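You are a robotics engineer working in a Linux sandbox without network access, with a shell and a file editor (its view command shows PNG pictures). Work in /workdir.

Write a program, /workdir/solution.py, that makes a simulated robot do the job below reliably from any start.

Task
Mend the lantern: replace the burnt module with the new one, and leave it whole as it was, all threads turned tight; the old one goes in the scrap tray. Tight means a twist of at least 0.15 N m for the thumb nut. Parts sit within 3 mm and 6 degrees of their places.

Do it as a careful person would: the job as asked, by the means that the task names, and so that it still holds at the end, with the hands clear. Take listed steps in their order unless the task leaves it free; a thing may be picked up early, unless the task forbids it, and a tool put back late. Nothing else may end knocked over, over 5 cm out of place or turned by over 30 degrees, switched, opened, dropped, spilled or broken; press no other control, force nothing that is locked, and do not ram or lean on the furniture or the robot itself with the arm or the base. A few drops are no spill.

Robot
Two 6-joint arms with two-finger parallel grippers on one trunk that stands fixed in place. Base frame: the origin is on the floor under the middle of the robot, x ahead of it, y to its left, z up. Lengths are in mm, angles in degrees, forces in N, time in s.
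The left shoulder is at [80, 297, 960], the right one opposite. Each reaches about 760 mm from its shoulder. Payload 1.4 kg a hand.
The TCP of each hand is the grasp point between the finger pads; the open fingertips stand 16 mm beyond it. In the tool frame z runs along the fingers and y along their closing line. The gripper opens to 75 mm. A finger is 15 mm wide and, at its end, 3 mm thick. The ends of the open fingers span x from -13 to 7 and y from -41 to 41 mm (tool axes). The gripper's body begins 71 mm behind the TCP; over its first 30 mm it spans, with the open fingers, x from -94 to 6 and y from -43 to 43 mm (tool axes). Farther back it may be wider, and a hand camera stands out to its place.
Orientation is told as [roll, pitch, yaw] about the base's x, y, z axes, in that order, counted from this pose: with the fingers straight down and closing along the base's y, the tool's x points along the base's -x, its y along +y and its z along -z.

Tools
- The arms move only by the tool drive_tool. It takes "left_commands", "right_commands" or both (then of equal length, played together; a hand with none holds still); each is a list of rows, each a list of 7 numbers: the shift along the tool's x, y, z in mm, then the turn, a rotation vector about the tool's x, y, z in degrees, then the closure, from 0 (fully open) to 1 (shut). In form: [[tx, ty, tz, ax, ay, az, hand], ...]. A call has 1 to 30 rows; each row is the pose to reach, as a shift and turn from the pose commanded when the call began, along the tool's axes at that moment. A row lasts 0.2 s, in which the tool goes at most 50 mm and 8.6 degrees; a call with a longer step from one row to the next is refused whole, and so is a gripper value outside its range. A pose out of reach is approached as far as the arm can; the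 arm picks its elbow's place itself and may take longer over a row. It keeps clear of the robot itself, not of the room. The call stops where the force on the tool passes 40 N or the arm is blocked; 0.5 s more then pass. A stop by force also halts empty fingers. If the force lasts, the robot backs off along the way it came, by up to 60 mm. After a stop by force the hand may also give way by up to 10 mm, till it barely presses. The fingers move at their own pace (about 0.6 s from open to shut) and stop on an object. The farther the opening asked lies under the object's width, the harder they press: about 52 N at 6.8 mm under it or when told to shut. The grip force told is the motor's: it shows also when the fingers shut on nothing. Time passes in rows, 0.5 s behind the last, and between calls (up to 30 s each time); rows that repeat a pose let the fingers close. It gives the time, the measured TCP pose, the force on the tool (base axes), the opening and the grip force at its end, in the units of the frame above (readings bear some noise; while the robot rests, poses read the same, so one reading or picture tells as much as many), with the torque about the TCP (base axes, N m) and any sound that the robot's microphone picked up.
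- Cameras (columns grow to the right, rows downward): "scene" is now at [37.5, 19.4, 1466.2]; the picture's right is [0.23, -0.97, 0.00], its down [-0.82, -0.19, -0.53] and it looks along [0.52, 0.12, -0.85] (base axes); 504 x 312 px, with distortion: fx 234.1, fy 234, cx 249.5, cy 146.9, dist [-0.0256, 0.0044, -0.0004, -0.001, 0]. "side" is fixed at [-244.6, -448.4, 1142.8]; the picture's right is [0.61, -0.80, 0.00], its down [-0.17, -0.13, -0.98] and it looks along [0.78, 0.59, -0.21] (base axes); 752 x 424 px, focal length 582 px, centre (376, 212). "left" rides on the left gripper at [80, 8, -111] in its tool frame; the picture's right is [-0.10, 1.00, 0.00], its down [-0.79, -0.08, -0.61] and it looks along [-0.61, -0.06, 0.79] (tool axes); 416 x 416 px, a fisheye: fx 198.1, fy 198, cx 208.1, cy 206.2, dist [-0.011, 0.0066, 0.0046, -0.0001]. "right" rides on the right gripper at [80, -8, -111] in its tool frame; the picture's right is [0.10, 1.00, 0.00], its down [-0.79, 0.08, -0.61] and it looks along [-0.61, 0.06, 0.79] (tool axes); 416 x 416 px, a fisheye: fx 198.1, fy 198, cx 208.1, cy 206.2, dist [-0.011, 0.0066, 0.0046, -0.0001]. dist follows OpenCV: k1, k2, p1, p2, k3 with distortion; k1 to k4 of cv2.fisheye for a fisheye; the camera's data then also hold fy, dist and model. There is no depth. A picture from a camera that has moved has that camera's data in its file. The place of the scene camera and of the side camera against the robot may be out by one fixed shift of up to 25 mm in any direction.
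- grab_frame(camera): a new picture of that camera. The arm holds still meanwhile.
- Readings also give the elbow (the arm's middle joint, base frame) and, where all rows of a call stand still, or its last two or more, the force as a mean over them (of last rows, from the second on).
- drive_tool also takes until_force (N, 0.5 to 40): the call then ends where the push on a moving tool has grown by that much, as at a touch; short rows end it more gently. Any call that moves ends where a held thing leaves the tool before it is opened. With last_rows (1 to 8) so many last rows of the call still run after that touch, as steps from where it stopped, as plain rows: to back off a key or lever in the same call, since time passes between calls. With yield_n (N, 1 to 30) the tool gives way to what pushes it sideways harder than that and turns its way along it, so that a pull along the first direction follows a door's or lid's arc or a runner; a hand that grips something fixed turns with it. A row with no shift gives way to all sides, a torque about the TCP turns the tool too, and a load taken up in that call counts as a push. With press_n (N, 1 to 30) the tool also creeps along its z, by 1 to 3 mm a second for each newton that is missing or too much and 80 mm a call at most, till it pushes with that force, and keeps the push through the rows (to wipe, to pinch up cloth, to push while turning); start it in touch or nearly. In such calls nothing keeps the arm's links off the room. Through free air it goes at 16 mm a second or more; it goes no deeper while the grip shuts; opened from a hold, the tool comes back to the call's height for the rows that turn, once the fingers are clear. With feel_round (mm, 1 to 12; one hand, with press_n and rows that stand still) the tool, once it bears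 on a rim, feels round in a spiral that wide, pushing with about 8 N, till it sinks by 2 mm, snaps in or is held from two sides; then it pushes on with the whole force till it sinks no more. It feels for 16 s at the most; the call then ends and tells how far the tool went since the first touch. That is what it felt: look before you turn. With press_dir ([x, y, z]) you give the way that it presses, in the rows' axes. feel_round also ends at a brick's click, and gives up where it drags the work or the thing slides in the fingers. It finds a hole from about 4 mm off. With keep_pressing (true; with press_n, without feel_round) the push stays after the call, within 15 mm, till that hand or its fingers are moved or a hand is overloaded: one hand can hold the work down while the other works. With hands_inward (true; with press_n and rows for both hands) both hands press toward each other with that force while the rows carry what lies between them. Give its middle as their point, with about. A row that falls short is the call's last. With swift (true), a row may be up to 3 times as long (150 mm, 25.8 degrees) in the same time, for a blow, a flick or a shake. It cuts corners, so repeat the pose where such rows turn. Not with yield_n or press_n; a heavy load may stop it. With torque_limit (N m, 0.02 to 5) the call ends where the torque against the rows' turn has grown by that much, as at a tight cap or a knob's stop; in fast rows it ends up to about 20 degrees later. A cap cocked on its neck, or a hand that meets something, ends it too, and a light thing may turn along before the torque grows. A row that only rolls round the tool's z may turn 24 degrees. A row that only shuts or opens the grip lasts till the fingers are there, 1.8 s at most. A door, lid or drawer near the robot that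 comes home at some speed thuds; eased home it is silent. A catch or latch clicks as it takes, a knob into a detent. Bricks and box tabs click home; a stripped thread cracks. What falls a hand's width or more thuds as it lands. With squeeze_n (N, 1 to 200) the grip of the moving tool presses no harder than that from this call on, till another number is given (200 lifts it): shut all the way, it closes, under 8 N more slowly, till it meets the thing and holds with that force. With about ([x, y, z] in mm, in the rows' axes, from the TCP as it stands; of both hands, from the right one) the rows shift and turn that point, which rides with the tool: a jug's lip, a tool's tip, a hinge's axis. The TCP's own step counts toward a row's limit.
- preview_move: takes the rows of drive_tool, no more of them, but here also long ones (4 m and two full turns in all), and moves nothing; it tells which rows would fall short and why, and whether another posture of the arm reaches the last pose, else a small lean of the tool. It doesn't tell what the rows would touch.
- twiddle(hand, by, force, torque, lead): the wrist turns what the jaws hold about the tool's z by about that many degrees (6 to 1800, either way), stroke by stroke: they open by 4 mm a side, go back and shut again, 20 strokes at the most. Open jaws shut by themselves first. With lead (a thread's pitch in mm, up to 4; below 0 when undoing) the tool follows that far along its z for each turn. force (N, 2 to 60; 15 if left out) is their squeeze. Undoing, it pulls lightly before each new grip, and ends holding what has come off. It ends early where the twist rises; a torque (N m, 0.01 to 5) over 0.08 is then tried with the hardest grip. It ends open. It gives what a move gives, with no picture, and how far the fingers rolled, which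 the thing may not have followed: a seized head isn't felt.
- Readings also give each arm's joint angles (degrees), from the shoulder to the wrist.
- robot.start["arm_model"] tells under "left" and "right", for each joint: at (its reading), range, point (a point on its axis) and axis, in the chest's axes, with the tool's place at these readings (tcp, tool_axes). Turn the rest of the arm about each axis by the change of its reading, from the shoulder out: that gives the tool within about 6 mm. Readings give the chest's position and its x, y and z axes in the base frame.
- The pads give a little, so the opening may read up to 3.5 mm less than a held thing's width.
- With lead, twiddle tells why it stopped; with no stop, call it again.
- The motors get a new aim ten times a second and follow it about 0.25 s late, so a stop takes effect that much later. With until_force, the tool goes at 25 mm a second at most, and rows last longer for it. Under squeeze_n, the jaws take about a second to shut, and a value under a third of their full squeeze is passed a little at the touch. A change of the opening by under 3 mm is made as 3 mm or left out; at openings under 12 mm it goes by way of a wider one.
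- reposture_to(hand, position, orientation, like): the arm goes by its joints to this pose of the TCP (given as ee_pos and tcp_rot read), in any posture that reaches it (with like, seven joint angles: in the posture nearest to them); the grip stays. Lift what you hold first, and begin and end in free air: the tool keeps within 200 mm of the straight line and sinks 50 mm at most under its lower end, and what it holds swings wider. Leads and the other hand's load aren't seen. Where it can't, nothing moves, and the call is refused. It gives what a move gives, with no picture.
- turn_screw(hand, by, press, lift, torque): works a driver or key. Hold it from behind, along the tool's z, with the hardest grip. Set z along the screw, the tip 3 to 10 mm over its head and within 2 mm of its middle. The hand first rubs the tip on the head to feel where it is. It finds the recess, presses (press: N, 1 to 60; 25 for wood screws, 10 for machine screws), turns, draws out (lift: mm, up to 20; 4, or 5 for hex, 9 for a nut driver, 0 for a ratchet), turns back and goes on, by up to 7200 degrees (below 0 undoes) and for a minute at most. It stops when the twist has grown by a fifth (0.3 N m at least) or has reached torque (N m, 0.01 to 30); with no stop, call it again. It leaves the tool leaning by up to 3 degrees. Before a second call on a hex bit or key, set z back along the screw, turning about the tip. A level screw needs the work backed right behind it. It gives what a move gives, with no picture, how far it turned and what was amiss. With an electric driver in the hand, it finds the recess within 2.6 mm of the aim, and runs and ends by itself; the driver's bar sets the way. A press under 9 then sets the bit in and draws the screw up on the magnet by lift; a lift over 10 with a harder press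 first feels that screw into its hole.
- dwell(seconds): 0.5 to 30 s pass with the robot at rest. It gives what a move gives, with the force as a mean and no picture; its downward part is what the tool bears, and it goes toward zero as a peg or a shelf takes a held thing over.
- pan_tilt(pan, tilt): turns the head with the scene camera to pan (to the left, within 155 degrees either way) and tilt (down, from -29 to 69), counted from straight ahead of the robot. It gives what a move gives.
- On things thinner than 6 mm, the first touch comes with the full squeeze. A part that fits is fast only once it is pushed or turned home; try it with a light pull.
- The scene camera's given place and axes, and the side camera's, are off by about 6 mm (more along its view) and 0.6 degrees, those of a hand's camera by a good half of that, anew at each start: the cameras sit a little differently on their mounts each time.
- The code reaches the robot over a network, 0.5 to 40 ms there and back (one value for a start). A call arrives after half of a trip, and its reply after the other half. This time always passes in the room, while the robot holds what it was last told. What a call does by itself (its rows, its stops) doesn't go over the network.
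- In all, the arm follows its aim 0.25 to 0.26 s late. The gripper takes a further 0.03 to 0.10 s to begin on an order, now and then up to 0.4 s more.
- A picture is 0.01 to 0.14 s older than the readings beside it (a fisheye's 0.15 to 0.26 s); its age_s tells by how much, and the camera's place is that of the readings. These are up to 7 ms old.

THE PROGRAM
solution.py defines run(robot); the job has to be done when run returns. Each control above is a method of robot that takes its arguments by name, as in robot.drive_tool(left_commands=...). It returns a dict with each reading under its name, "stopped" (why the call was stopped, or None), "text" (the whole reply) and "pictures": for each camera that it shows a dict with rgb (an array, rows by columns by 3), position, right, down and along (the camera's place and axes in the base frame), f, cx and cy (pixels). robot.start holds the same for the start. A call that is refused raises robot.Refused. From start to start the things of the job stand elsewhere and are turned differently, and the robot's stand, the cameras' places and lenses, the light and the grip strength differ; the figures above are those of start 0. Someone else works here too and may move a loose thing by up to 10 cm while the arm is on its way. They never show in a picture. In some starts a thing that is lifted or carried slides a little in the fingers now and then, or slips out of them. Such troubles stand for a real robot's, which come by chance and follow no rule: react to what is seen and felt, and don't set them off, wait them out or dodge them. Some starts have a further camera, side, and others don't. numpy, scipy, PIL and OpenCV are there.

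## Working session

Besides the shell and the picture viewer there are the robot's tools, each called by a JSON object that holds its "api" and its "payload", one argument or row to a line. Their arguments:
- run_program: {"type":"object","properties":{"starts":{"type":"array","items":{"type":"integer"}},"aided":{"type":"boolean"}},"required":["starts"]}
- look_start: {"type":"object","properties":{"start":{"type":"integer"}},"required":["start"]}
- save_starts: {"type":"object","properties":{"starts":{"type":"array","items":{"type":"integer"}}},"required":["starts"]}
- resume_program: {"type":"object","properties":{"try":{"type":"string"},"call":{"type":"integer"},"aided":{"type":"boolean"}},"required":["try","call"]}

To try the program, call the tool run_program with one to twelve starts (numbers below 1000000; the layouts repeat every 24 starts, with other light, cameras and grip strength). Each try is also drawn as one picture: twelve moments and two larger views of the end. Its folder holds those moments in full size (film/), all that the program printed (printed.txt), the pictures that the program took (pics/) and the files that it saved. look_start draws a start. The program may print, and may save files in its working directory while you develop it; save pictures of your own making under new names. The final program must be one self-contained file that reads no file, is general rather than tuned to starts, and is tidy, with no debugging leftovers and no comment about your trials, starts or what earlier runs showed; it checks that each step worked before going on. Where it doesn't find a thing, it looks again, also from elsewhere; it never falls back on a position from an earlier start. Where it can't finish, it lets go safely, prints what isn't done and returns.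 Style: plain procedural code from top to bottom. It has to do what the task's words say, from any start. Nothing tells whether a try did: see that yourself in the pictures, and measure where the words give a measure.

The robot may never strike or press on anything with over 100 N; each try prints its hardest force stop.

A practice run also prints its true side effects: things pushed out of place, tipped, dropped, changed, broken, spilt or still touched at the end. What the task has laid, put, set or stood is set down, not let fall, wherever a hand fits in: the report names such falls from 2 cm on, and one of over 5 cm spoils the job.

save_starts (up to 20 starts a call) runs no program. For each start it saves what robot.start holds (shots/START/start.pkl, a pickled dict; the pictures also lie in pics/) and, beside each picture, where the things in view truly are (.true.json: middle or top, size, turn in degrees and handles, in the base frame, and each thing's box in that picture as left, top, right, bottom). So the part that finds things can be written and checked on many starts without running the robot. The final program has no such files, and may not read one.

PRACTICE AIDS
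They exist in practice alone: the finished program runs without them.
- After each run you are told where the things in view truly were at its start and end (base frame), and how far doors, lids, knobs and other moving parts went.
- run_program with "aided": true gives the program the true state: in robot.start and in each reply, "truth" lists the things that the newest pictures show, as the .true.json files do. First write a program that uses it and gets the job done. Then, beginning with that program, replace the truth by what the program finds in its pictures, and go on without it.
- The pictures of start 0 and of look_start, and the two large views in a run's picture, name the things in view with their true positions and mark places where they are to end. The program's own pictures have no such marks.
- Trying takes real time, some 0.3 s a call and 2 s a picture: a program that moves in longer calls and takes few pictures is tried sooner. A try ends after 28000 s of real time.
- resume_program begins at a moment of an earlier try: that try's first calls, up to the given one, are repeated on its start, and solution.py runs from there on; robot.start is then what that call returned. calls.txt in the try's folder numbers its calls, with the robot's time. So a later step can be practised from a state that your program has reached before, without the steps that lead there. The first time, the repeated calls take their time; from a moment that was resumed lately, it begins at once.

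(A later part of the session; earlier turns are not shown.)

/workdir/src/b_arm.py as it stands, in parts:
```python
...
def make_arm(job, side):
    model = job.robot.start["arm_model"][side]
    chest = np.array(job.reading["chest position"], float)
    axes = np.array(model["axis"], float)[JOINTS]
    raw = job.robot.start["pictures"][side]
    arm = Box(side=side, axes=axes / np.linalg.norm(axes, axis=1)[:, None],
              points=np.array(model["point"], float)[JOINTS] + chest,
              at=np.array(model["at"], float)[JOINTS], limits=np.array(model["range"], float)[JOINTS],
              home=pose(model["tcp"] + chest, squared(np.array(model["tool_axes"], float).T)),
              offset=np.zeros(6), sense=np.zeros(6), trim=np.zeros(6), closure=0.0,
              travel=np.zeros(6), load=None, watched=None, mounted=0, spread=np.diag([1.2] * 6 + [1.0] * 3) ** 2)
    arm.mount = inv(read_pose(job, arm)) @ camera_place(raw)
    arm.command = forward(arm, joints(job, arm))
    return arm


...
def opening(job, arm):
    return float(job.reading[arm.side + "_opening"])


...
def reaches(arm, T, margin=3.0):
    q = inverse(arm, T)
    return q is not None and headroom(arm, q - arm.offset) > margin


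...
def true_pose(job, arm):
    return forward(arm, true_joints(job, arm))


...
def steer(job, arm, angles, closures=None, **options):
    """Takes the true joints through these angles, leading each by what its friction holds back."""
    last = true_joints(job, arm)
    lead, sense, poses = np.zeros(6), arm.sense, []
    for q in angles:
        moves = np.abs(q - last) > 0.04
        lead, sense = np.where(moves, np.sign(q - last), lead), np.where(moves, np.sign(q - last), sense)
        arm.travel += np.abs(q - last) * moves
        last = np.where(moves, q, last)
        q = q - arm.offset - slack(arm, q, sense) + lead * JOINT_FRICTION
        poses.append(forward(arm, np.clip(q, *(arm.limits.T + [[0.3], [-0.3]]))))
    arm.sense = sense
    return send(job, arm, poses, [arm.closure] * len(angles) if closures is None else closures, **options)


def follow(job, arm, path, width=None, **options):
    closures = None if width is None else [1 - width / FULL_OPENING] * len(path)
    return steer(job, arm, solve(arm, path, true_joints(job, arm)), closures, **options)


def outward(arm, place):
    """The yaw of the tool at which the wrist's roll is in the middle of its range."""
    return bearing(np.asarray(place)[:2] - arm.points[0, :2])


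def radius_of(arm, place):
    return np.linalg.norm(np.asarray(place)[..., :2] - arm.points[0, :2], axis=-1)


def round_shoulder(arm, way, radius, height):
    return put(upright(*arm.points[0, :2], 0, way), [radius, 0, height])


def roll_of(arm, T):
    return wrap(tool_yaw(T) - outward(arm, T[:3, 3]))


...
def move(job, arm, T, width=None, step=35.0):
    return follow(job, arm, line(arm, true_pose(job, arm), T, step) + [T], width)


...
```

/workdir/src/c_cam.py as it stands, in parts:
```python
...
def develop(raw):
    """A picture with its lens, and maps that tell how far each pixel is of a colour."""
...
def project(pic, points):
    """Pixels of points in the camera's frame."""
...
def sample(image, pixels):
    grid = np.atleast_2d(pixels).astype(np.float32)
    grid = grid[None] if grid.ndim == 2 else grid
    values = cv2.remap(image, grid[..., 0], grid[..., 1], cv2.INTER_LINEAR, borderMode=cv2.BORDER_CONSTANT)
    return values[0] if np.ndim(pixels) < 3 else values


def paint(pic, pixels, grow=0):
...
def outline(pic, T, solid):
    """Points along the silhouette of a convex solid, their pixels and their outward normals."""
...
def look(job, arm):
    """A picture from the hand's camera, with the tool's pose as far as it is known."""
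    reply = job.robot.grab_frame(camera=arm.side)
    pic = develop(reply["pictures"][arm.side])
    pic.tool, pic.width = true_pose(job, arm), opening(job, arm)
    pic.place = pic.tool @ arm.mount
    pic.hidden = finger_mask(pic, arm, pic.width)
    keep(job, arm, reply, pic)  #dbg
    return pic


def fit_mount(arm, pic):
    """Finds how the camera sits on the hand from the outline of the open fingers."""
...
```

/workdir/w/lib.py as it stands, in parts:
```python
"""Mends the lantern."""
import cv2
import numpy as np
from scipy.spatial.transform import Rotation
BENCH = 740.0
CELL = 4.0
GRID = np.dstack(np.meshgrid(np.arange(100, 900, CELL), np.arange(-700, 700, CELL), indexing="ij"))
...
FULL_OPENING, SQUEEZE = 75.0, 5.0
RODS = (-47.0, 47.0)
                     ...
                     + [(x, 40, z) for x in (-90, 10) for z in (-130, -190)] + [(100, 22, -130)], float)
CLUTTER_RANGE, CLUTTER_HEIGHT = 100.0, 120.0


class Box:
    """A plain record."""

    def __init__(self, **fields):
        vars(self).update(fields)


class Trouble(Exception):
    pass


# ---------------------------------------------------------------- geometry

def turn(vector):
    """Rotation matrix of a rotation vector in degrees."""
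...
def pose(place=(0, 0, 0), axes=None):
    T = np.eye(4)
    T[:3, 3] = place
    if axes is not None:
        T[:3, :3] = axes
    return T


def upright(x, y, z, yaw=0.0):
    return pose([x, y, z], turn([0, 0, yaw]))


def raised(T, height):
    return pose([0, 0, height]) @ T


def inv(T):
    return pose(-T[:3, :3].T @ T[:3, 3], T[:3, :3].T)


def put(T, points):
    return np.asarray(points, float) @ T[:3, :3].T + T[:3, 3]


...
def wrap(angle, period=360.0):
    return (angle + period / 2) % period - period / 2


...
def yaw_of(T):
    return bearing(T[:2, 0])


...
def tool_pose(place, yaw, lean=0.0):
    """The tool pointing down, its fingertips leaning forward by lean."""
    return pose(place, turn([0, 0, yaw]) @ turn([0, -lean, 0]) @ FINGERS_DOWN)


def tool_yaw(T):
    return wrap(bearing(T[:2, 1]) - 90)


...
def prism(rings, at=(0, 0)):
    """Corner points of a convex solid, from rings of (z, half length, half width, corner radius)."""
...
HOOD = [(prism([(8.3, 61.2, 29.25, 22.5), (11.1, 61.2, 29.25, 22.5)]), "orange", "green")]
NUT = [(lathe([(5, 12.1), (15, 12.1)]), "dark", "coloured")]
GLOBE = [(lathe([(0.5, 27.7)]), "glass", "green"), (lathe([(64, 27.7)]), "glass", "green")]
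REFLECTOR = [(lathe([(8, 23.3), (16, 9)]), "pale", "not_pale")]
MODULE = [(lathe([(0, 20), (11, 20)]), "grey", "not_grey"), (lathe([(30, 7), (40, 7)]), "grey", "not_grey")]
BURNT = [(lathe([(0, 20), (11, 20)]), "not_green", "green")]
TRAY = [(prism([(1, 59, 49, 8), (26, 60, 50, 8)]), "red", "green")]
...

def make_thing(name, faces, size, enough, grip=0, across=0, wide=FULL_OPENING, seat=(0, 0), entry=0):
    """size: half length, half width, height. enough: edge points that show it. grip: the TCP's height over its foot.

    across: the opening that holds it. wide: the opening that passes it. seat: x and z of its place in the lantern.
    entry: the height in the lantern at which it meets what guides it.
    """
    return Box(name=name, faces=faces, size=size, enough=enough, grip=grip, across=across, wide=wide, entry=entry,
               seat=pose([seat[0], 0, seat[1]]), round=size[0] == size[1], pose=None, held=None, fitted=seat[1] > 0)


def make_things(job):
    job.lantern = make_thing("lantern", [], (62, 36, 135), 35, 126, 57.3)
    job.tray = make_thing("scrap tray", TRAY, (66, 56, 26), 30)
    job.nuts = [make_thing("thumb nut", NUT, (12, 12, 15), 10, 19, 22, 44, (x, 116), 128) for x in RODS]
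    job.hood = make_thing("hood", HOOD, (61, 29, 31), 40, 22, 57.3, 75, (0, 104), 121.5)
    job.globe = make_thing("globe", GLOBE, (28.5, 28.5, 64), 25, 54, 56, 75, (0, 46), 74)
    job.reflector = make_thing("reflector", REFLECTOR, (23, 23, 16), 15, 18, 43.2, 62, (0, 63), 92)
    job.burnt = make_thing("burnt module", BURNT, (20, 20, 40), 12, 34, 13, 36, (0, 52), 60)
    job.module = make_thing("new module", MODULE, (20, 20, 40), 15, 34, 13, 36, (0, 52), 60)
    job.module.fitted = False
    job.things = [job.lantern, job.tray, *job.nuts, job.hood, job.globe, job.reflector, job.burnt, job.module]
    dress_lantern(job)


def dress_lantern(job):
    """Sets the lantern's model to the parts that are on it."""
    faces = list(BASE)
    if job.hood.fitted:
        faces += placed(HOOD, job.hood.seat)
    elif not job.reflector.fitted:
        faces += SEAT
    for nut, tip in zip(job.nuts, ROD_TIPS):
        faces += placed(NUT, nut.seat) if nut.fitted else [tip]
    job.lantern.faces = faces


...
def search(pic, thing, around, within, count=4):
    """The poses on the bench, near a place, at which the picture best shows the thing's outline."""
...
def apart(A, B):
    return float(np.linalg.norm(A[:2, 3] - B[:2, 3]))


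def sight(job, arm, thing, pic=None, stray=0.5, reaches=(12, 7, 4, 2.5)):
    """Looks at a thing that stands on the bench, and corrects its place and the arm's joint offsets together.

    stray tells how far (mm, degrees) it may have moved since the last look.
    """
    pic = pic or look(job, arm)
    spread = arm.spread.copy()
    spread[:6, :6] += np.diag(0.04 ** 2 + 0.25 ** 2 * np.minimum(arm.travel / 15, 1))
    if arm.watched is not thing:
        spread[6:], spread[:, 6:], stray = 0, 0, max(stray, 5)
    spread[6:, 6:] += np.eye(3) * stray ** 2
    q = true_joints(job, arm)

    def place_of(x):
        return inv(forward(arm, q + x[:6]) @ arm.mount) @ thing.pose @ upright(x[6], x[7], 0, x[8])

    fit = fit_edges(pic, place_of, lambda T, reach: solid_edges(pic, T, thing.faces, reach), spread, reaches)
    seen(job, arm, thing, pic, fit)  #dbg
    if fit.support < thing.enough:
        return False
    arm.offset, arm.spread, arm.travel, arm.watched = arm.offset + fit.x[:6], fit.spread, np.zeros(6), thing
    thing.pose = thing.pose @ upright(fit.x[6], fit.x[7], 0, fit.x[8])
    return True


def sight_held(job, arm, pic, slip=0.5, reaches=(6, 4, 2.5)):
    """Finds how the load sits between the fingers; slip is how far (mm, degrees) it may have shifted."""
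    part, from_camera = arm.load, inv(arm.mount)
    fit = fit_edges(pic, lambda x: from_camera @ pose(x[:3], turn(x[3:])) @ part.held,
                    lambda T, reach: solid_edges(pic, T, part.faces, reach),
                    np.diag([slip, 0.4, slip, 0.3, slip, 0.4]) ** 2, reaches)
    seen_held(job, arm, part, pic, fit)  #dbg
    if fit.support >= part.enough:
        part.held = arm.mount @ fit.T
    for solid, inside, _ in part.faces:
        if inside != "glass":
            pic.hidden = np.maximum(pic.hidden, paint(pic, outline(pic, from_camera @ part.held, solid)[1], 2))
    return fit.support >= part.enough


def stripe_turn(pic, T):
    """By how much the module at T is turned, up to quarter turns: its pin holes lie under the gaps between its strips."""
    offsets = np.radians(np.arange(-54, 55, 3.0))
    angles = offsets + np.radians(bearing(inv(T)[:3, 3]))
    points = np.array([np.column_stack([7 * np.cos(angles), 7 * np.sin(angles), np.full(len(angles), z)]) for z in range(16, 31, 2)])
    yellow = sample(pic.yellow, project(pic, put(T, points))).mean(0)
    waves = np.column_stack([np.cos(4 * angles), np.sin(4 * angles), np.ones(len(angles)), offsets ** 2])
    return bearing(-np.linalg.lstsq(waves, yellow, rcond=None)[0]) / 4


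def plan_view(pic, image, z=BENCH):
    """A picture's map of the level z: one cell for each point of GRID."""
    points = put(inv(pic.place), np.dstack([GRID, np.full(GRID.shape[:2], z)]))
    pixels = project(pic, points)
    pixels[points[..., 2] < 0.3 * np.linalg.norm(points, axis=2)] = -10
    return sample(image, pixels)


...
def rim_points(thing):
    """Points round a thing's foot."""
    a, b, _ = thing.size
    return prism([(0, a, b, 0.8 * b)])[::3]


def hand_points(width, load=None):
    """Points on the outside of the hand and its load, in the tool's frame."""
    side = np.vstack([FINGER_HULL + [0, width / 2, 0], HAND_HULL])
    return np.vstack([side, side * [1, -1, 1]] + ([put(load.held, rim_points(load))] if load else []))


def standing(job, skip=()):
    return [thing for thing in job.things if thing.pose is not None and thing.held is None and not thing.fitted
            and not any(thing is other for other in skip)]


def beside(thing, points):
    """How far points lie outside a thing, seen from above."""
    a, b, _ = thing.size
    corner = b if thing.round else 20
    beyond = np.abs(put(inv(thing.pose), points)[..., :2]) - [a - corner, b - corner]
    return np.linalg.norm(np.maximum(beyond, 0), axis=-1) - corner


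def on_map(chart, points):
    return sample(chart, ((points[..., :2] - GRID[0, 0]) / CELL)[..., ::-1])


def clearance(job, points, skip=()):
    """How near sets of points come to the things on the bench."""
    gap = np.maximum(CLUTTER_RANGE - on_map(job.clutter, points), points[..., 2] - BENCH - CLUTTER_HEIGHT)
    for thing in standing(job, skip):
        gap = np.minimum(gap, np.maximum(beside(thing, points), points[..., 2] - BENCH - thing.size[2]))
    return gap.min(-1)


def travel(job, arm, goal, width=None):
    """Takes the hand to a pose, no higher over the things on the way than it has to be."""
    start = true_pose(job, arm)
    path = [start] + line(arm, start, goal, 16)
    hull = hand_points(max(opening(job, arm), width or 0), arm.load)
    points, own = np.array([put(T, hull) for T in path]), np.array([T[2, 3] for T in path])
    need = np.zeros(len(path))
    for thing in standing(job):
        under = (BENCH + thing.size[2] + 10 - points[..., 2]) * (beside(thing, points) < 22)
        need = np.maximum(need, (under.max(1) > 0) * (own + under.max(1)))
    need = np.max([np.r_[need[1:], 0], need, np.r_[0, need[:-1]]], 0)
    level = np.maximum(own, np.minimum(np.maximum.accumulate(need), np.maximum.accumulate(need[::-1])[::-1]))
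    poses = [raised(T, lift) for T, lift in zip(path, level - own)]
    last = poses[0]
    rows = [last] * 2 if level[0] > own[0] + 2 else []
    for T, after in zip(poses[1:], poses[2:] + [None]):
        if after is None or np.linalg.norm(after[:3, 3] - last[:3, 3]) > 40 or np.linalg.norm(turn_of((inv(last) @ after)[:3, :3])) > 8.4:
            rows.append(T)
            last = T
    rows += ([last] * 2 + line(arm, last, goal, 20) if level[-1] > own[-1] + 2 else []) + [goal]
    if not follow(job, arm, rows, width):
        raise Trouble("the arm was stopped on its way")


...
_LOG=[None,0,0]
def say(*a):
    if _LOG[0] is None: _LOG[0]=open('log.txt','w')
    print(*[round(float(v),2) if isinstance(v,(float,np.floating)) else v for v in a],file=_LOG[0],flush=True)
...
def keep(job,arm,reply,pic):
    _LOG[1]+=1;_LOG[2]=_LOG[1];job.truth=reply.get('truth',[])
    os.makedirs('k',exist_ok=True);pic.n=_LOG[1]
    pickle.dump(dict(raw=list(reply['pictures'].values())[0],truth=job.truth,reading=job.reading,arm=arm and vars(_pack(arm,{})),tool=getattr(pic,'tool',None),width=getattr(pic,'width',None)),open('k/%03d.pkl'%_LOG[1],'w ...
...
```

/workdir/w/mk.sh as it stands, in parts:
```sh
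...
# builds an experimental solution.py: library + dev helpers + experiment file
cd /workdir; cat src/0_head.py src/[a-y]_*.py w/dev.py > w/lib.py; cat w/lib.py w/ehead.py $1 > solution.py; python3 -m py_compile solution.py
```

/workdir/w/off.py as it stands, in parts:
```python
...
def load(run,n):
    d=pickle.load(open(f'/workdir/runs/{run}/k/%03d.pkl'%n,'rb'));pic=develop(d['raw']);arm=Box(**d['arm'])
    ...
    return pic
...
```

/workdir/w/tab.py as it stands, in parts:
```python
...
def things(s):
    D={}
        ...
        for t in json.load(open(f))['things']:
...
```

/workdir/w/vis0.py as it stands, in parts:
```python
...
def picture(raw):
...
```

View /workdir/runs/033_start0/film.png

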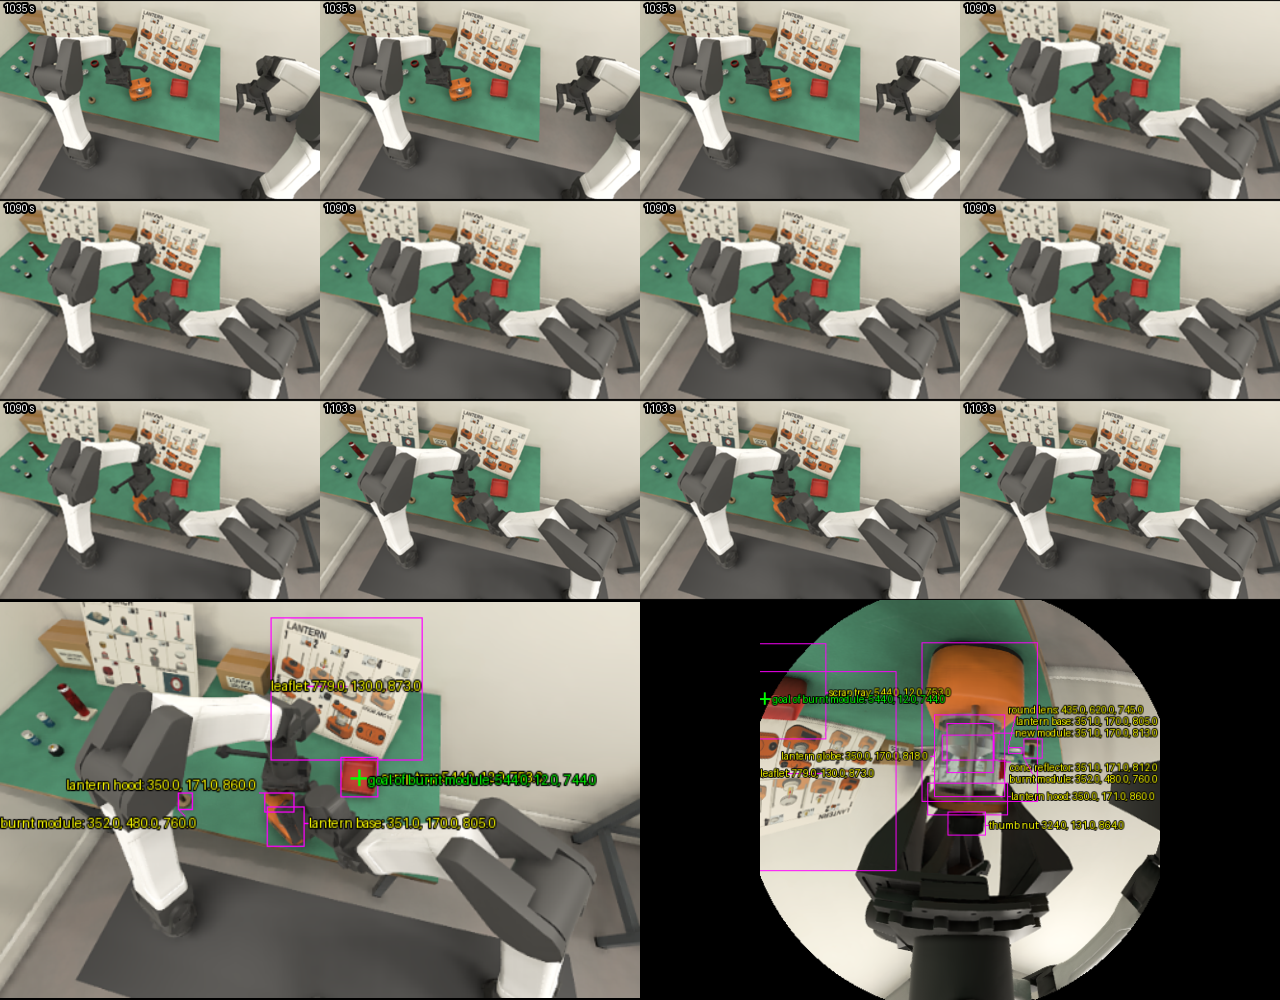

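```bash
cd /workdir; cp -r src w/src_old; python3 - <<'EOF'
s=open('src/0_head.py').read()
s=s.replace('''CLUTTER_RANGE, CLUTTER_HEIGHT = 100.0, 120.0
''','''CLUTTER_RANGE, CLUTTER_HEIGHT = 100.0, 120.0
LANTERN_SAG = 9e-5
MODULE_LEAN, HOLDING_LEAN = 20.0, 62.0
TRAY_FLOOR = 4.0
PITCH, THREAD_FOOT, THREAD_TOP = 1.0, 116.0, 122.0
SWING, HELD_SWING = 106.0, 55.0
TIGHT = 0.45
''')
s=s.replace('''class Trouble(Exception):
    pass
''','''class Trouble(Exception):
    """The job cannot go on as planned."""


class Slipped(Trouble):
    """The load has left the fingers."""
''')
open('src/0_head.py','w').write(s)

s=open('src/b_arm.py').read()
s=s.replace("closure=0.0,\n              travel=np.zeros(6), load=None, watched=None, mounted=0, spread","closure=0.0, sag=0.0, resting=False,\n              travel=np.zeros(6), load=None, watched=None, mounted=0, spread")
s=s.replace('''    closures = None if width is None else [1 - width / FULL_OPENING] * len(path)
''','''    closures = None if width is None else [1 - width / FULL_OPENING] * len(path)
    path = [raised(T, arm.sag * radius_of(arm, T[:3, 3]) ** 2) for T in path]
''')
s=s.replace("    arm.sense = sense\n","    arm.sense, arm.resting = sense, False\n")
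open('src/b_arm.py','w').write(s)

s=open('src/c_cam.py').read()
s=s.replace('''    pic.tool, pic.width = true_pose(job, arm), opening(job, arm)
    pic.place = pic.tool @ arm.mount
''','''    pic.tool, pic.width = true_pose(job, arm), opening(job, arm)
    if pic.width > 70 and arm.mounted < 85:
        fit = fit_mount(arm, pic)
        say('  MOUNT', arm.side, fit.x, fit.support, fit.rms)  #dbg
        if fit.support > max(arm.mounted, 50):
            arm.mount, arm.mounted = inv(fit.T), fit.support
    pic.place = pic.tool @ arm.mount
''')
open('src/c_cam.py','w').write(s)

s=open('src/d_see.py').read()
a=s.index('def make_thing(');b=s.index('def dress_lantern')
s=s[:a]+'''def make_thing(name, faces, size, enough, grip=0, across=0, wide=FULL_OPENING, seat=(0, 0), entry=0):
    """size: half length, half width, height. enough: edge points that show it. grip: the TCP's height over its foot.

    across: the opening that holds it. wide: the opening that passes it. seat: x and z of its place in the lantern.
    entry: the height in the lantern at which it meets what guides it.
    """
    return Box(name=name, faces=faces, size=size, enough=enough, grip=grip, across=across, wide=wide, entry=entry,
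               seat=pose([seat[0], 0, seat[1]]), round=size[0] == size[1], pose=None, held=None, seen_by=None,
               fitted=seat[1] > 0)


def make_things(job):
    job.lantern = make_thing("lantern", [], (62, 36, 135), 45, 126, 57.3)
    job.tray = make_thing("scrap tray", TRAY, (66, 56, 26), 30)
    job.nuts = [make_thing("thumb nut", NUT, (12, 12, 15), 16, 20, 22, 44, (x, THREAD_FOOT), 128) for x in RODS]
    job.hood = make_thing("hood", HOOD, (61, 29, 31), 50, 22, 57.3, 75, (0, 104), 121.5)
    job.globe = make_thing("globe", GLOBE, (28.5, 28.5, 64), 35, 54, 56, 75, (0, 46), 74)
    job.reflector = make_thing("reflector", REFLECTOR, (23, 23, 16), 25, 18, 45, 62, (0, 63), 92)
    job.burnt = make_thing("burnt module", BURNT, (20, 20, 40), 20, 34, 13, 36, (0, 52), 60)
    job.module = make_thing("new module", MODULE, (20, 20, 40), 22, 34, 13, 36, (0, 52), 60)
    job.module.fitted = False
    job.things = [job.lantern, job.tray, *job.nuts, job.hood, job.globe, job.reflector, job.burnt, job.module]
    dress_lantern(job)


'''+s[b:]
s=s.replace("    if arm.watched is not thing:\n","    if arm.watched is not thing or thing.seen_by is not arm:\n")
s=s.replace("    thing.pose = thing.pose @ upright(fit.x[6], fit.x[7], 0, fit.x[8])\n","    thing.pose, thing.seen_by = thing.pose @ upright(fit.x[6], fit.x[7], 0, 0 if thing.round else fit.x[8]), arm\n")
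s=s.replace("    if fit.support >= part.enough:\n        part.held","    if fit.support >= part.enough / 2:\n        part.held").replace("    return fit.support >= part.enough\n","    return fit.support >= part.enough / 2\n")
s=s.replace('''def stripe_turn(''','''def candidates(job, pic, thing, around, within):
    """The likely poses of a thing in a picture, best first, leaving out places where other things stand."""
    found = [(score, T) for score, T in search(pic, thing, around, within, 8) if score > 0.22
             and all(beside(other, T[:3, 3]) > 0 for other in standing(job, [thing]))]
    say('  SEARCH', thing.name, [(round(float(score), 2), T[:2, 3].round(), round(yellowness(pic, T), 2)) for score, T in found])  #dbg
    if thing is job.module:
        found = [(score, T) for score, T in found if yellowness(pic, T) > 0.08]
    return [T for _, T in found[:3]]


def yellowness(pic, T):
    """How yellow the picture is where a new module at T would show its strips."""
    points = put(inv(pic.place) @ T, [(x, y, z) for x in (-6, 0, 6) for y in (-6, 0, 6) for z in (18, 24, 30)])
    return float(np.percentile(sample(pic.yellow * pic.not_green * pic.not_orange, project(pic, points)), 85))


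def spot(job, arm, thing, stray=0.5):
    """Sights a thing, and seeks it round about if it is not where it was thought to be."""
    pic, last = look(job, arm), thing.pose
    if stray < 10 and sight(job, arm, thing, pic, stray):
        return True
    for T in candidates(job, pic, thing, last[:2, 3], 100):
        turned = 0 if thing.round else wrap(yaw_of(T) - yaw_of(last), 180)
        thing.pose, thing.seen_by = upright(*T[:3, 3], yaw_of(last) + turned), None
        if sight(job, arm, thing, pic, 20):
            return True
    thing.pose = last
    return False


def stripe_turn(''')
open('src/d_see.py','w').write(s)

s=open('src/e_plan.py').read()
s=s.replace('''    if not follow(job, arm, rows, width):
        raise Trouble("the arm was stopped on its way")
''','''    whole = follow(job, arm, rows, width)
    check_load(job, arm)
    if not whole:
        raise Trouble("the arm was stopped on its way")


def check_load(job, arm):
    if arm.load and abs(opening(job, arm) - arm.load.across) > 3.5:
        raise Slipped(f"the {arm.load.name} slipped out of the fingers")


def rest(job, arm):
    """Draws an arm back to its side, out of the work and out of the head's view."""
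    way = 50 * np.sign(arm.points[0, 1])
    if not arm.resting:
        travel(job, arm, tool_pose(round_shoulder(arm, way, 240, 1020), way))
    arm.resting = True


def other_arm(job, arm):
    return job.arms[arm is job.arms[0]]


# ---------------------------------------------------------------- choosing grips and places

def grip_on(part, yaw=0.0, lean=0.0):
    """The tool's pose in a part's frame. A leaning tool takes the lantern's hood with its fingertips at the middle."""
    grip = tool_pose([0, 0, part.grip], yaw, lean)
    return grip if part.round else pose([0, 0, -12]) @ grip @ pose([0, 0, -12])


def within_reach(arm, T, headway):
    return reaches(arm, T) and reaches(arm, raised(T, headway))


def shortfall(gap, wanted):
    return np.maximum(wanted - gap, 0)


def best_grip(job, arm, part, lean=0.0, step=20):
    """The grip on a standing part that keeps the hand clearest and the wrist straightest, or None."""
    grips = [grip_on(part, yaw, lean) for yaw in range(0, 360, step if part.round else 180)]
    gaps = clearance(job, np.array([put(part.pose @ grip, hand_points(part.wide)) for grip in grips]), [part])
    rolls = np.array([abs(roll_of(arm, part.pose @ grip)) for grip in grips])
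    for i in np.argsort(rolls + 8 * shortfall(gaps, 25)):
        if rolls[i] < 112 and within_reach(arm, part.pose @ grips[i], 50):
            return grips[i]
    return None


def roomy_cells(job, arm, near, far, room):
    cells = GRID[::5, ::5].reshape(-1, 2)
    radius = radius_of(arm, cells)
    return cells[(radius > near) & (radius < far) & (on_map(job.room, cells) > room)]


def free_place(job, arm, part, grip, taker=None, lean=0.0):
    """A free place on the bench for a part held by this grip, which the taker reaches again at this lean."""
    taker, hand, options = taker or arm, put(grip, hand_points(part.wide)), []
    cells = roomy_cells(job, arm, 235, 640, part.size[1] + 15)
    for roll in (0, 35, -35, 70, -70):
        places = [upright(*cell, BENCH, outward(arm, cell) + roll - tool_yaw(grip)) for cell in cells]
        rims, hands = (np.array([put(T, points) for T in places]) for points in (rim_points(part), hand))
        gap, clear, room = clearance(job, rims, [part]), clearance(job, hands, [part]), on_map(job.room, rims).min(1)
        cost = (np.linalg.norm(cells - job.lantern.pose[:2, 3], axis=1) + 0.4 * abs(roll)
                + 4 * (shortfall(gap, 55) + shortfall(clear, 30) + shortfall(room, 45))
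                + 1.5 * (shortfall(radius_of(arm, cells), 400) + shortfall(400, radius_of(taker, cells))
                         + shortfall(400, radius_of(arm, cells)) - shortfall(radius_of(arm, cells), 400)))
        options += [(cost[i], T) for i, T in enumerate(places) if min(gap[i], clear[i], room[i]) > 12]
    for _, T in sorted(options, key=lambda option: option[0])[:300]:
        again = tool_pose(T[:3, 3] + [0, 0, part.grip], outward(taker, T[:3, 3]), lean)
        if within_reach(arm, T @ grip, 80) and within_reach(taker, again, 80):
            return T
    raise Trouble(f"there is no free place for the {part.name}")


def tray_place(job, arm, grip):
    """A place in the scrap tray that the arm reaches with this grip, or None."""
    way, radius = outward(arm, job.tray.pose[:3, 3]), radius_of(arm, job.tray.pose[:3, 3])
    for short in (0, 12):
        T = upright(*round_shoulder(arm, way, radius - short, BENCH + TRAY_FLOOR), way - tool_yaw(grip))
        if within_reach(arm, T @ grip, 50):
            return T
    return None


def holding_grip(arm, T):
    """The grip on the nearer end of the hood, in the frame of a lantern at T."""
    end = np.sign(put(inv(T), arm.points[0])[0])
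    return tool_pose([35 * end, 0, 110], 90 + 90 * end, HOLDING_LEAN)


def carrying_grip(job, start, goal):
    """The arm and the grip with which the lantern can go from one pose to another, or None."""
    for lean in (0, 10, -10, 20, -20, 30):
        for arm in (job.worker, job.helper):
            for grip in (grip_on(job.lantern, yaw, lean) for yaw in (0, 180)):
                if all(abs(roll_of(arm, T @ grip)) < 114 and within_reach(arm, T @ grip, 50) for T in (start, goal)):
                    return arm, grip
    return None


def work_place(job):
    """Shares out the arms, and finds a pose for the lantern at which one works freely and the other can hold it."""
    for arm in sorted(job.arms, key=lambda arm: -len(roomy_cells(job, arm, 240, 440, 40))):
        job.worker, job.helper = arm, other_arm(job, arm)
        cells = roomy_cells(job, arm, 280, 390, 70)
        gaps = np.min([beside(thing, np.c_[cells, 0 * cells[:, 0]]) for thing in standing(job, [job.lantern])], 0)
        cost = (0.25 * np.linalg.norm(cells - job.lantern.pose[:2, 3], axis=1) + np.abs(radius_of(arm, cells) - 335)
                + 2 * shortfall(on_map(job.room, cells), 100) + 2 * shortfall(gaps, 135)
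                + shortfall(580, radius_of(job.helper, cells)))
        for i in np.argsort(cost):
            for slant in (90, 80, 100, 72, 108) if gaps[i] > 90 else ():
                turned = wrap(outward(arm, cells[i]) + slant - yaw_of(job.lantern.pose), 180)
                T = upright(*cells[i], BENCH, yaw_of(job.lantern.pose) + turned)
                if reaches(job.helper, T @ holding_grip(job.helper, T), 35) and carrying_grip(job, job.lantern.pose, T):
                    return T
    raise Trouble("there is no place to work on the lantern")


# ---------------------------------------------------------------- surveying the bench

def overview(job, pan):
    for arm in job.arms:
        rest(job, arm)
    job.reading = job.robot.pan_tilt(pan=pan, tilt=57)
    reply = job.robot.grab_frame(camera="scene")
    count_call()  #dbg
    pic = develop(reply["pictures"]["scene"])
    pic.place = pose(job.head_shift) @ pic.place
    keep(job, None, reply, pic)  #dbg
    return pic


def views(job):
    """Pictures of the whole bench: from the head, then from each hand."""
    for pan in (5, 35, -25):
        yield overview(job, pan)
    for arm in job.arms:
        rest(job, other_arm(job, arm))
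        for way in np.array([25, -15, -55]) * np.sign(arm.points[0, 1]):
            travel(job, arm, tool_pose(round_shoulder(arm, way, 370, 960), way))
            yield look(job, arm)


def inspect(job, arm, thing):
    """Looks at a thing from close by; False if it is nowhere near the place where it was thought to be."""
    rest(job, other_arm(job, arm))
    way, radius = outward(arm, thing.pose[:3, 3]), radius_of(arm, thing.pose[:3, 3])
    for lean, short in ((0, 0), (15, 15), (30, 30), (40, 60), (40, 120), (40, 180)):
        T = tool_pose(round_shoulder(arm, way, max(radius - short, 240), BENCH + thing.size[2] + 70), way, lean)
        if reaches(arm, T):
            travel(job, arm, T, FULL_OPENING)
            return spot(job, arm, thing, 25)
    return False


def nearer_arm(job, thing):
    return min(job.arms, key=lambda arm: radius_of(arm, thing.pose[:3, 3]))


def locate(job, thing, pictures):
    """Finds a thing anywhere on the bench, and makes sure of it by a close look; returns its pose in the picture."""
    last = thing.pose
    for pic in pictures:
        for T in candidates(job, pic, thing, np.array([500, 50]), 400):
            turned = 0 if last is None else 180 * round(wrap(yaw_of(last) - yaw_of(T)) / 180)
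            thing.pose = T @ upright(0, 0, 0, turned)
            if inspect(job, nearer_arm(job, thing), thing):
                return T
        thing.pose = last
    raise Trouble(f"the {thing.name} was not found")


def chart_bench(job, pic):
    """Maps how much bare bench lies round each point, and how near it is to things that are not part of the job."""
    bare = pic.green
    for thing in standing(job):
        a, b, height = thing.size
        hull = prism([(z, a, b, 0.6 * b) for z in (0, height)])
        bare = np.maximum(bare, paint(pic, outline(pic, inv(pic.place) @ thing.pose, hull)[1], 3))
    bare = cv2.medianBlur((plan_view(pic, bare) > 0.5).astype(np.uint8), 3)
    bare[[0, -1]], bare[:, [0, -1]] = 0, 0
    job.room = CELL * cv2.distanceTransform(bare, cv2.DIST_L2, 5)
    harmless = bare | (np.cumsum(bare, 0) == 0)
    job.clutter = shortfall(CELL * cv2.distanceTransform(harmless, cv2.DIST_L2, 5), CLUTTER_RANGE)


def survey(job):
    """Finds the lantern, the tray and the new module, and the free part of the bench."""
    for arm in job.arms:
        place = true_pose(job, arm)[:3, 3]
        way = outward(arm, place)
        move(job, arm, tool_pose(round_shoulder(arm, way, min(radius_of(arm, place), 370), max(place[2], 950)), way))
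    pic = overview(job, 5)
    seen_at = locate(job, job.lantern, chain([pic], views(job)))
    if apart(job.lantern.pose, seen_at) < 50:
        job.head_shift = (job.lantern.pose - seen_at)[:3, 3]
        pic.place = pose(job.head_shift) @ pic.place
    for thing in (job.tray, job.module):
        locate(job, thing, chain([pic], views(job)))
    chart_bench(job, pic)
''')
s=s.replace('''
                + 1.5 * (shortfall(radius_of(arm, cells), 400) + shortfall(400, radius_of(taker, cells))
                         + shortfall(400, radius_of(arm, cells)) - shortfall(radius_of(arm, cells), 400)))''','''
                + shortfall(400, radius_of(arm, cells)) + shortfall(400, radius_of(taker, cells)))''')
open('src/e_plan.py','w').write(s)
s=open('src/0_head.py').read()
s=s.replace("import cv2\n","from itertools import chain\n\nimport cv2\n")
open('src/0_head.py','w').write(s)
s=open('w/dev.py').read()
s+='''def count_call(): _LOG[1]+=1
'''
open('w/dev.py','w').write(s)
EOF
w/mk.sh w/e24.py; cat > w/t4.py <<'EOF'
import sys;sys.path.insert(0,'w')
from off import *
import lib,tab,time
lib.say=lambda *a:None
for s in range(24):
    st=pickle.load(open(f'shots/{s}/start.pkl','rb'));pic=develop(st['pictures']['scene']);job=Box();make_things(job);D=tab.things(s);o='%2d'%s
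    t0=time.time()
    for th,n in ((job.lantern,'lantern base'),(job.tray,'scrap tray'),(job.module,'new module')):
        c=np.array(D[n][0]['centre'][:2]);f=search(pic,th,np.array([500,50]),400,4 if th is job.module else 2)
        o+=' | '+' '.join('%s%.2f'%('*' if np.linalg.norm(T[:2,3]-c)<50 else '',sc)+('/%.2f'%yellowness(pic,T) if th is job.module else '')+('(%d,%d,%d)'%(*(T[:2,3]-c),wrap(yaw_of(T)-D[n][0]['yaw'],180)) if np.linalg.norm(T[:2,3]-c)<50 else '') for sc,T in f)
    print(o,'%.1f'%(time.time()-t0))
EOF
python3 w/t4.py
```

```text
 0 | *0.32(0,0,2) 0.22 | *0.44(10,1,-4) *0.12(2,-33,-87) | *0.73/0.09(-1,0,55) 0.40/0.04 0.35/0.04 0.30/0.08 2.5
 1 | *0.23(-12,2,-8) 0.18 | *0.12(-13,11,7) 0.11 | 0.35/0.03 0.35/0.01 0.32/-0.01 0.28/0.02 2.3
 2 | *0.31(-18,3,0) 0.17 | *0.31(-19,7,-3) *0.16(10,15,-3) | *0.60/0.05(-6,8,72) 0.29/0.03 0.23/0.08 0.23/0.04 3.3
 3 | 0.20 0.17 | *0.43(1,-14,-5) *0.20(25,12,-5) | *0.32/0.08(-3,-18,-74) 0.30/0.02 0.22/0.00 0.22/0.02 3.1
 4 | *0.28(18,0,-3) 0.18 | *0.45(19,0,-2) *0.17(-43,-8,11) | *0.51/0.07(12,0,85) 0.27/0.04 0.26/0.01 0.26/0.01 2.7
 5 | *0.27(0,-4,-6) 0.19 | *0.29(-11,7,-90) *0.17(21,7,82) | 0.46/0.01 0.42/-0.02 0.37/0.01 0.35/0.06 3.1
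 6 | *0.28(-28,-1,-5) 0.19 | 0.11 0.10 | 0.53/-0.00 0.53/0.02 0.27/0.08 0.23/0.02 2.3
 7 | *0.27(-22,-22,-3) 0.22 | *0.35(-32,-16,4) 0.17 | 0.36/0.03 0.33/0.07 *0.33/0.01(-24,-23,52) 0.31/0.06 2.7
 8 | *0.27(-9,11,-6) 0.18 |  | *0.79/0.09(-19,7,69) 0.39/0.03 0.36/0.10 0.35/0.08 2.0
 9 | *0.28(-12,-2,-8) 0.19 |  | 0.27/0.02 *0.22/0.01(-37,-5,57) 0.22/0.06 0.22/0.06 2.6
10 | *0.24(-12,11,-1) 0.20 | *0.38(-25,9,3) *0.15(-25,-27,-10) | 0.31/0.03 0.30/0.02 0.26/0.05 0.25/0.09 2.7
11 | 0.23 *0.23(-2,9,7) | *0.29(-11,13,-2) *0.13(-21,-27,-90) | *0.63/0.05(-1,8,-10) 0.35/0.01 0.32/-0.02 0.31/0.08 2.4
12 | *0.28(5,21,1) 0.18 | *0.39(5,18,-1) 0.16 | 0.38/0.03 0.30/0.06 0.28/0.03 0.28/0.07 3.0
13 | *0.24(20,0,0) 0.15 | *0.25(20,5,4) *0.17(-32,-2,4) | *0.70/0.08(16,-1,89) 0.26/0.07 0.21/0.08 0.21/0.02 3.4
14 | *0.27(-19,-5,-4) 0.21 | 0.13 *0.11(-34,9,-90) | 0.49/0.01 0.41/-0.01 0.35/0.06 0.31/0.06 2.7
15 | *0.27(-4,-4,1) 0.16 | *0.35(-16,2,-90) *0.14(12,10,-78) | *0.53/0.12(0,-10,-68) 0.32/0.06 0.30/0.03 0.29/0.01 3.4
16 | *0.31(-21,-12,2) 0.18 | *0.18(-29,-18,89) | *0.80/0.11(-19,-14,-82) 0.37/0.03 *0.31/0.03(-48,-6,-82) 0.28/0.08 3.4
17 | 0.20 0.20 | *0.40(-13,15,-89) *0.16(36,-24,0) | *0.57/0.07(-16,6,-16) 0.34/0.02 0.31/0.06 0.24/0.05 2.4
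18 | *0.43(-3,-12,1) 0.16 | *0.49(-1,-10,0) 0.17 | *0.67/0.07(-4,-10,76) 0.58/-0.01 0.32/0.03 0.32/0.02 3.1
19 | *0.23(-8,10,-3) 0.23 | *0.37(-12,13,1) 0.12 | *0.73/0.08(-7,17,63) 0.38/0.03 0.33/0.08 0.31/0.03 2.7
20 | *0.32(16,3,7) 0.20 | *0.20(13,2,-89) | *0.65/0.07(19,9,11) 0.31/-0.00 0.26/0.03 0.26/0.08 3.1
21 | *0.17(-9,3,0) 0.16 | *0.11(-4,-19,-5) | *0.66/0.08(-15,4,15) 0.53/0.00 0.48/0.03 0.27/0.10 2.4
22 | *0.27(6,-9,1) 0.18 | *0.49(3,-4,-2) *0.16(3,-42,-2) | *0.73/0.10(4,-11,-17) 0.35/0.02 0.31/0.06 0.29/0.02 3.4
23 | *0.35(0,-5,0) 0.19 | *0.51(5,-15,6) 0.18 | *0.75/0.07(2,-13,-42) 0.40/0.02 0.32/0.02 0.28/0.04 2.5
```

```bash
cd /workdir; ls; wc -l src/*.py; cat src/0_head.py src/a_geo.py
```

```text
__pycache__
pics
runs
shots
solution.py
src
start0
w
   49 src/0_head.py
   88 src/a_geo.py
  202 src/b_arm.py
  207 src/c_cam.py
  178 src/d_see.py
  262 src/e_plan.py
   90 src/f_handle.py
 1076 total
"""Mends the lantern."""
from itertools import chain

import cv2
import numpy as np
from scipy.spatial.transform import Rotation

BENCH = 740.0
CELL = 4.0
GRID = np.dstack(np.meshgrid(np.arange(100, 900, CELL), np.arange(-700, 700, CELL), indexing="ij"))
FINGERS_DOWN = np.diag([-1.0, 1.0, -1.0])
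JOINTS = [0, 1, 3, 4, 5, 6]
JOINT_FRICTION = np.array([0.2, 0.7, 0.48, 0.38, 0.45, 0.4])
GEAR_PLAY = np.array([0.17, 0, 0, 0, 0.1, 0.25])
WIND_UP = np.array([1.0, -1.5, -1.2, 1.5, 2.0, 2.0])
WRIST_TIPPING = -0.5
FULL_OPENING, SQUEEZE = 75.0, 5.0
RODS = (-47.0, 47.0)
FINGER = np.array([(-34.8, 1.2, -17.9), (-18.6, 0.1, 0.5), (-9.1, 0.1, 11.4), (-4.7, 0.0, 15.4), (4.5, 0.25, 16.0),
                   (5.5, 2.7, 15.9), (5.4, 7.65, -11.25), (5.2, 19.4, -38.7), (5.75, 23.55, -50.3)])
GRIPPER_EDGE = np.array([(5, y, -58) for y in range(-60, 61, 20)] + [(5, 90, -110), (60, 60, -200), (60, -60, -200), (5, -90, -110)], float)
FINGER_HULL = np.array([(0, 2, 16), (5, 8, -11), (5, 23, -50), (-18, 2, 0), (-35, 4, -18), (-55, 6, -32), (-70, 10, -50),
                        (-35, 16, -50)], float)
HAND_HULL = np.array([(x, y, -71) for x in (-94, -60, -27, 6) for y in (15, 45)] + [(x, 22, -85) for x in (40, 75, 105)]
                     + [(x, 40, z) for x in (-90, 10) for z in (-130, -190)] + [(100, 22, -130)], float)
CLUTTER_RANGE, CLUTTER_HEIGHT = 100.0, 120.0
LANTERN_SAG = 9e-5
MODULE_LEAN, HOLDING_LEAN = 20.0, 62.0
TRAY_FLOOR = 4.0
PITCH, THREAD_FOOT, THREAD_TOP = 1.0, 116.0, 122.0
SWING, HELD_SWING = 106.0, 55.0
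TIGHT = 0.45


class Box:
    """A plain record."""

    def __init__(self, **fields):
        vars(self).update(fields)


class Trouble(Exception):
    """The job cannot go on as planned."""


class Slipped(Trouble):
    """The load has left the fingers."""


# ---------------------------------------------------------------- geometry

def turn(vector):
    """Rotation matrix of a rotation vector in degrees."""
    return cv2.Rodrigues(np.radians(np.asarray(vector, float)))[0]


def turn_of(matrix):
    return Rotation.from_matrix(matrix).as_rotvec(degrees=True)


def pose(place=(0, 0, 0), axes=None):
    T = np.eye(4)
    T[:3, 3] = place
    if axes is not None:
        T[:3, :3] = axes
    return T


def upright(x, y, z, yaw=0.0):
    return pose([x, y, z], turn([0, 0, yaw]))


def raised(T, height):
    return pose([0, 0, height]) @ T


def inv(T):
    return pose(-T[:3, :3].T @ T[:3, 3], T[:3, :3].T)


def put(T, points):
    return np.asarray(points, float) @ T[:3, :3].T + T[:3, 3]


def squared(matrix):
    u, _, v = np.linalg.svd(matrix)
    return u @ v


def wrap(angle, period=360.0):
    return (angle + period / 2) % period - period / 2


def bearing(vector):
    return float(np.degrees(np.arctan2(vector[1], vector[0])))


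def yaw_of(T):
    return bearing(T[:2, 0])


def tilt_of(T):
    return float(np.degrees(np.arccos(np.clip(T[2, 2], -1, 1))))


def tool_pose(place, yaw, lean=0.0):
    """The tool pointing down, its fingertips leaning forward by lean."""
    return pose(place, turn([0, 0, yaw]) @ turn([0, -lean, 0]) @ FINGERS_DOWN)


def tool_yaw(T):
    return wrap(bearing(T[:2, 1]) - 90)


def between(A, B, share):
    return pose(A[:3, 3] + share * (B[:3, 3] - A[:3, 3]),
                turn(share * turn_of(B[:3, :3] @ A[:3, :3].T)) @ A[:3, :3])


def ramp(value, zero, one):
    return np.clip((value - zero) / (one - zero), 0, 1).astype(np.float32)


def prism(rings, at=(0, 0)):
    """Corner points of a convex solid, from rings of (z, half length, half width, corner radius)."""
    angle = np.radians(np.concatenate([np.linspace(0, 90, 10) + 90 * i for i in range(4)]))
    sx, sy = np.repeat([1, -1, -1, 1], 10), np.repeat([1, 1, -1, -1], 10)
    return np.vstack([np.column_stack([at[0] + sx * (a - r) + r * np.cos(angle),
                                       at[1] + sy * (b - r) + r * np.sin(angle), np.full(40, z)])
                      for z, a, b, r in rings])


def lathe(rings, at=(0, 0)):
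    """Corner points of a convex round solid, from rings of (z, radius)."""
    return prism([(z, r, r, r) for z, r in rings], at)
```

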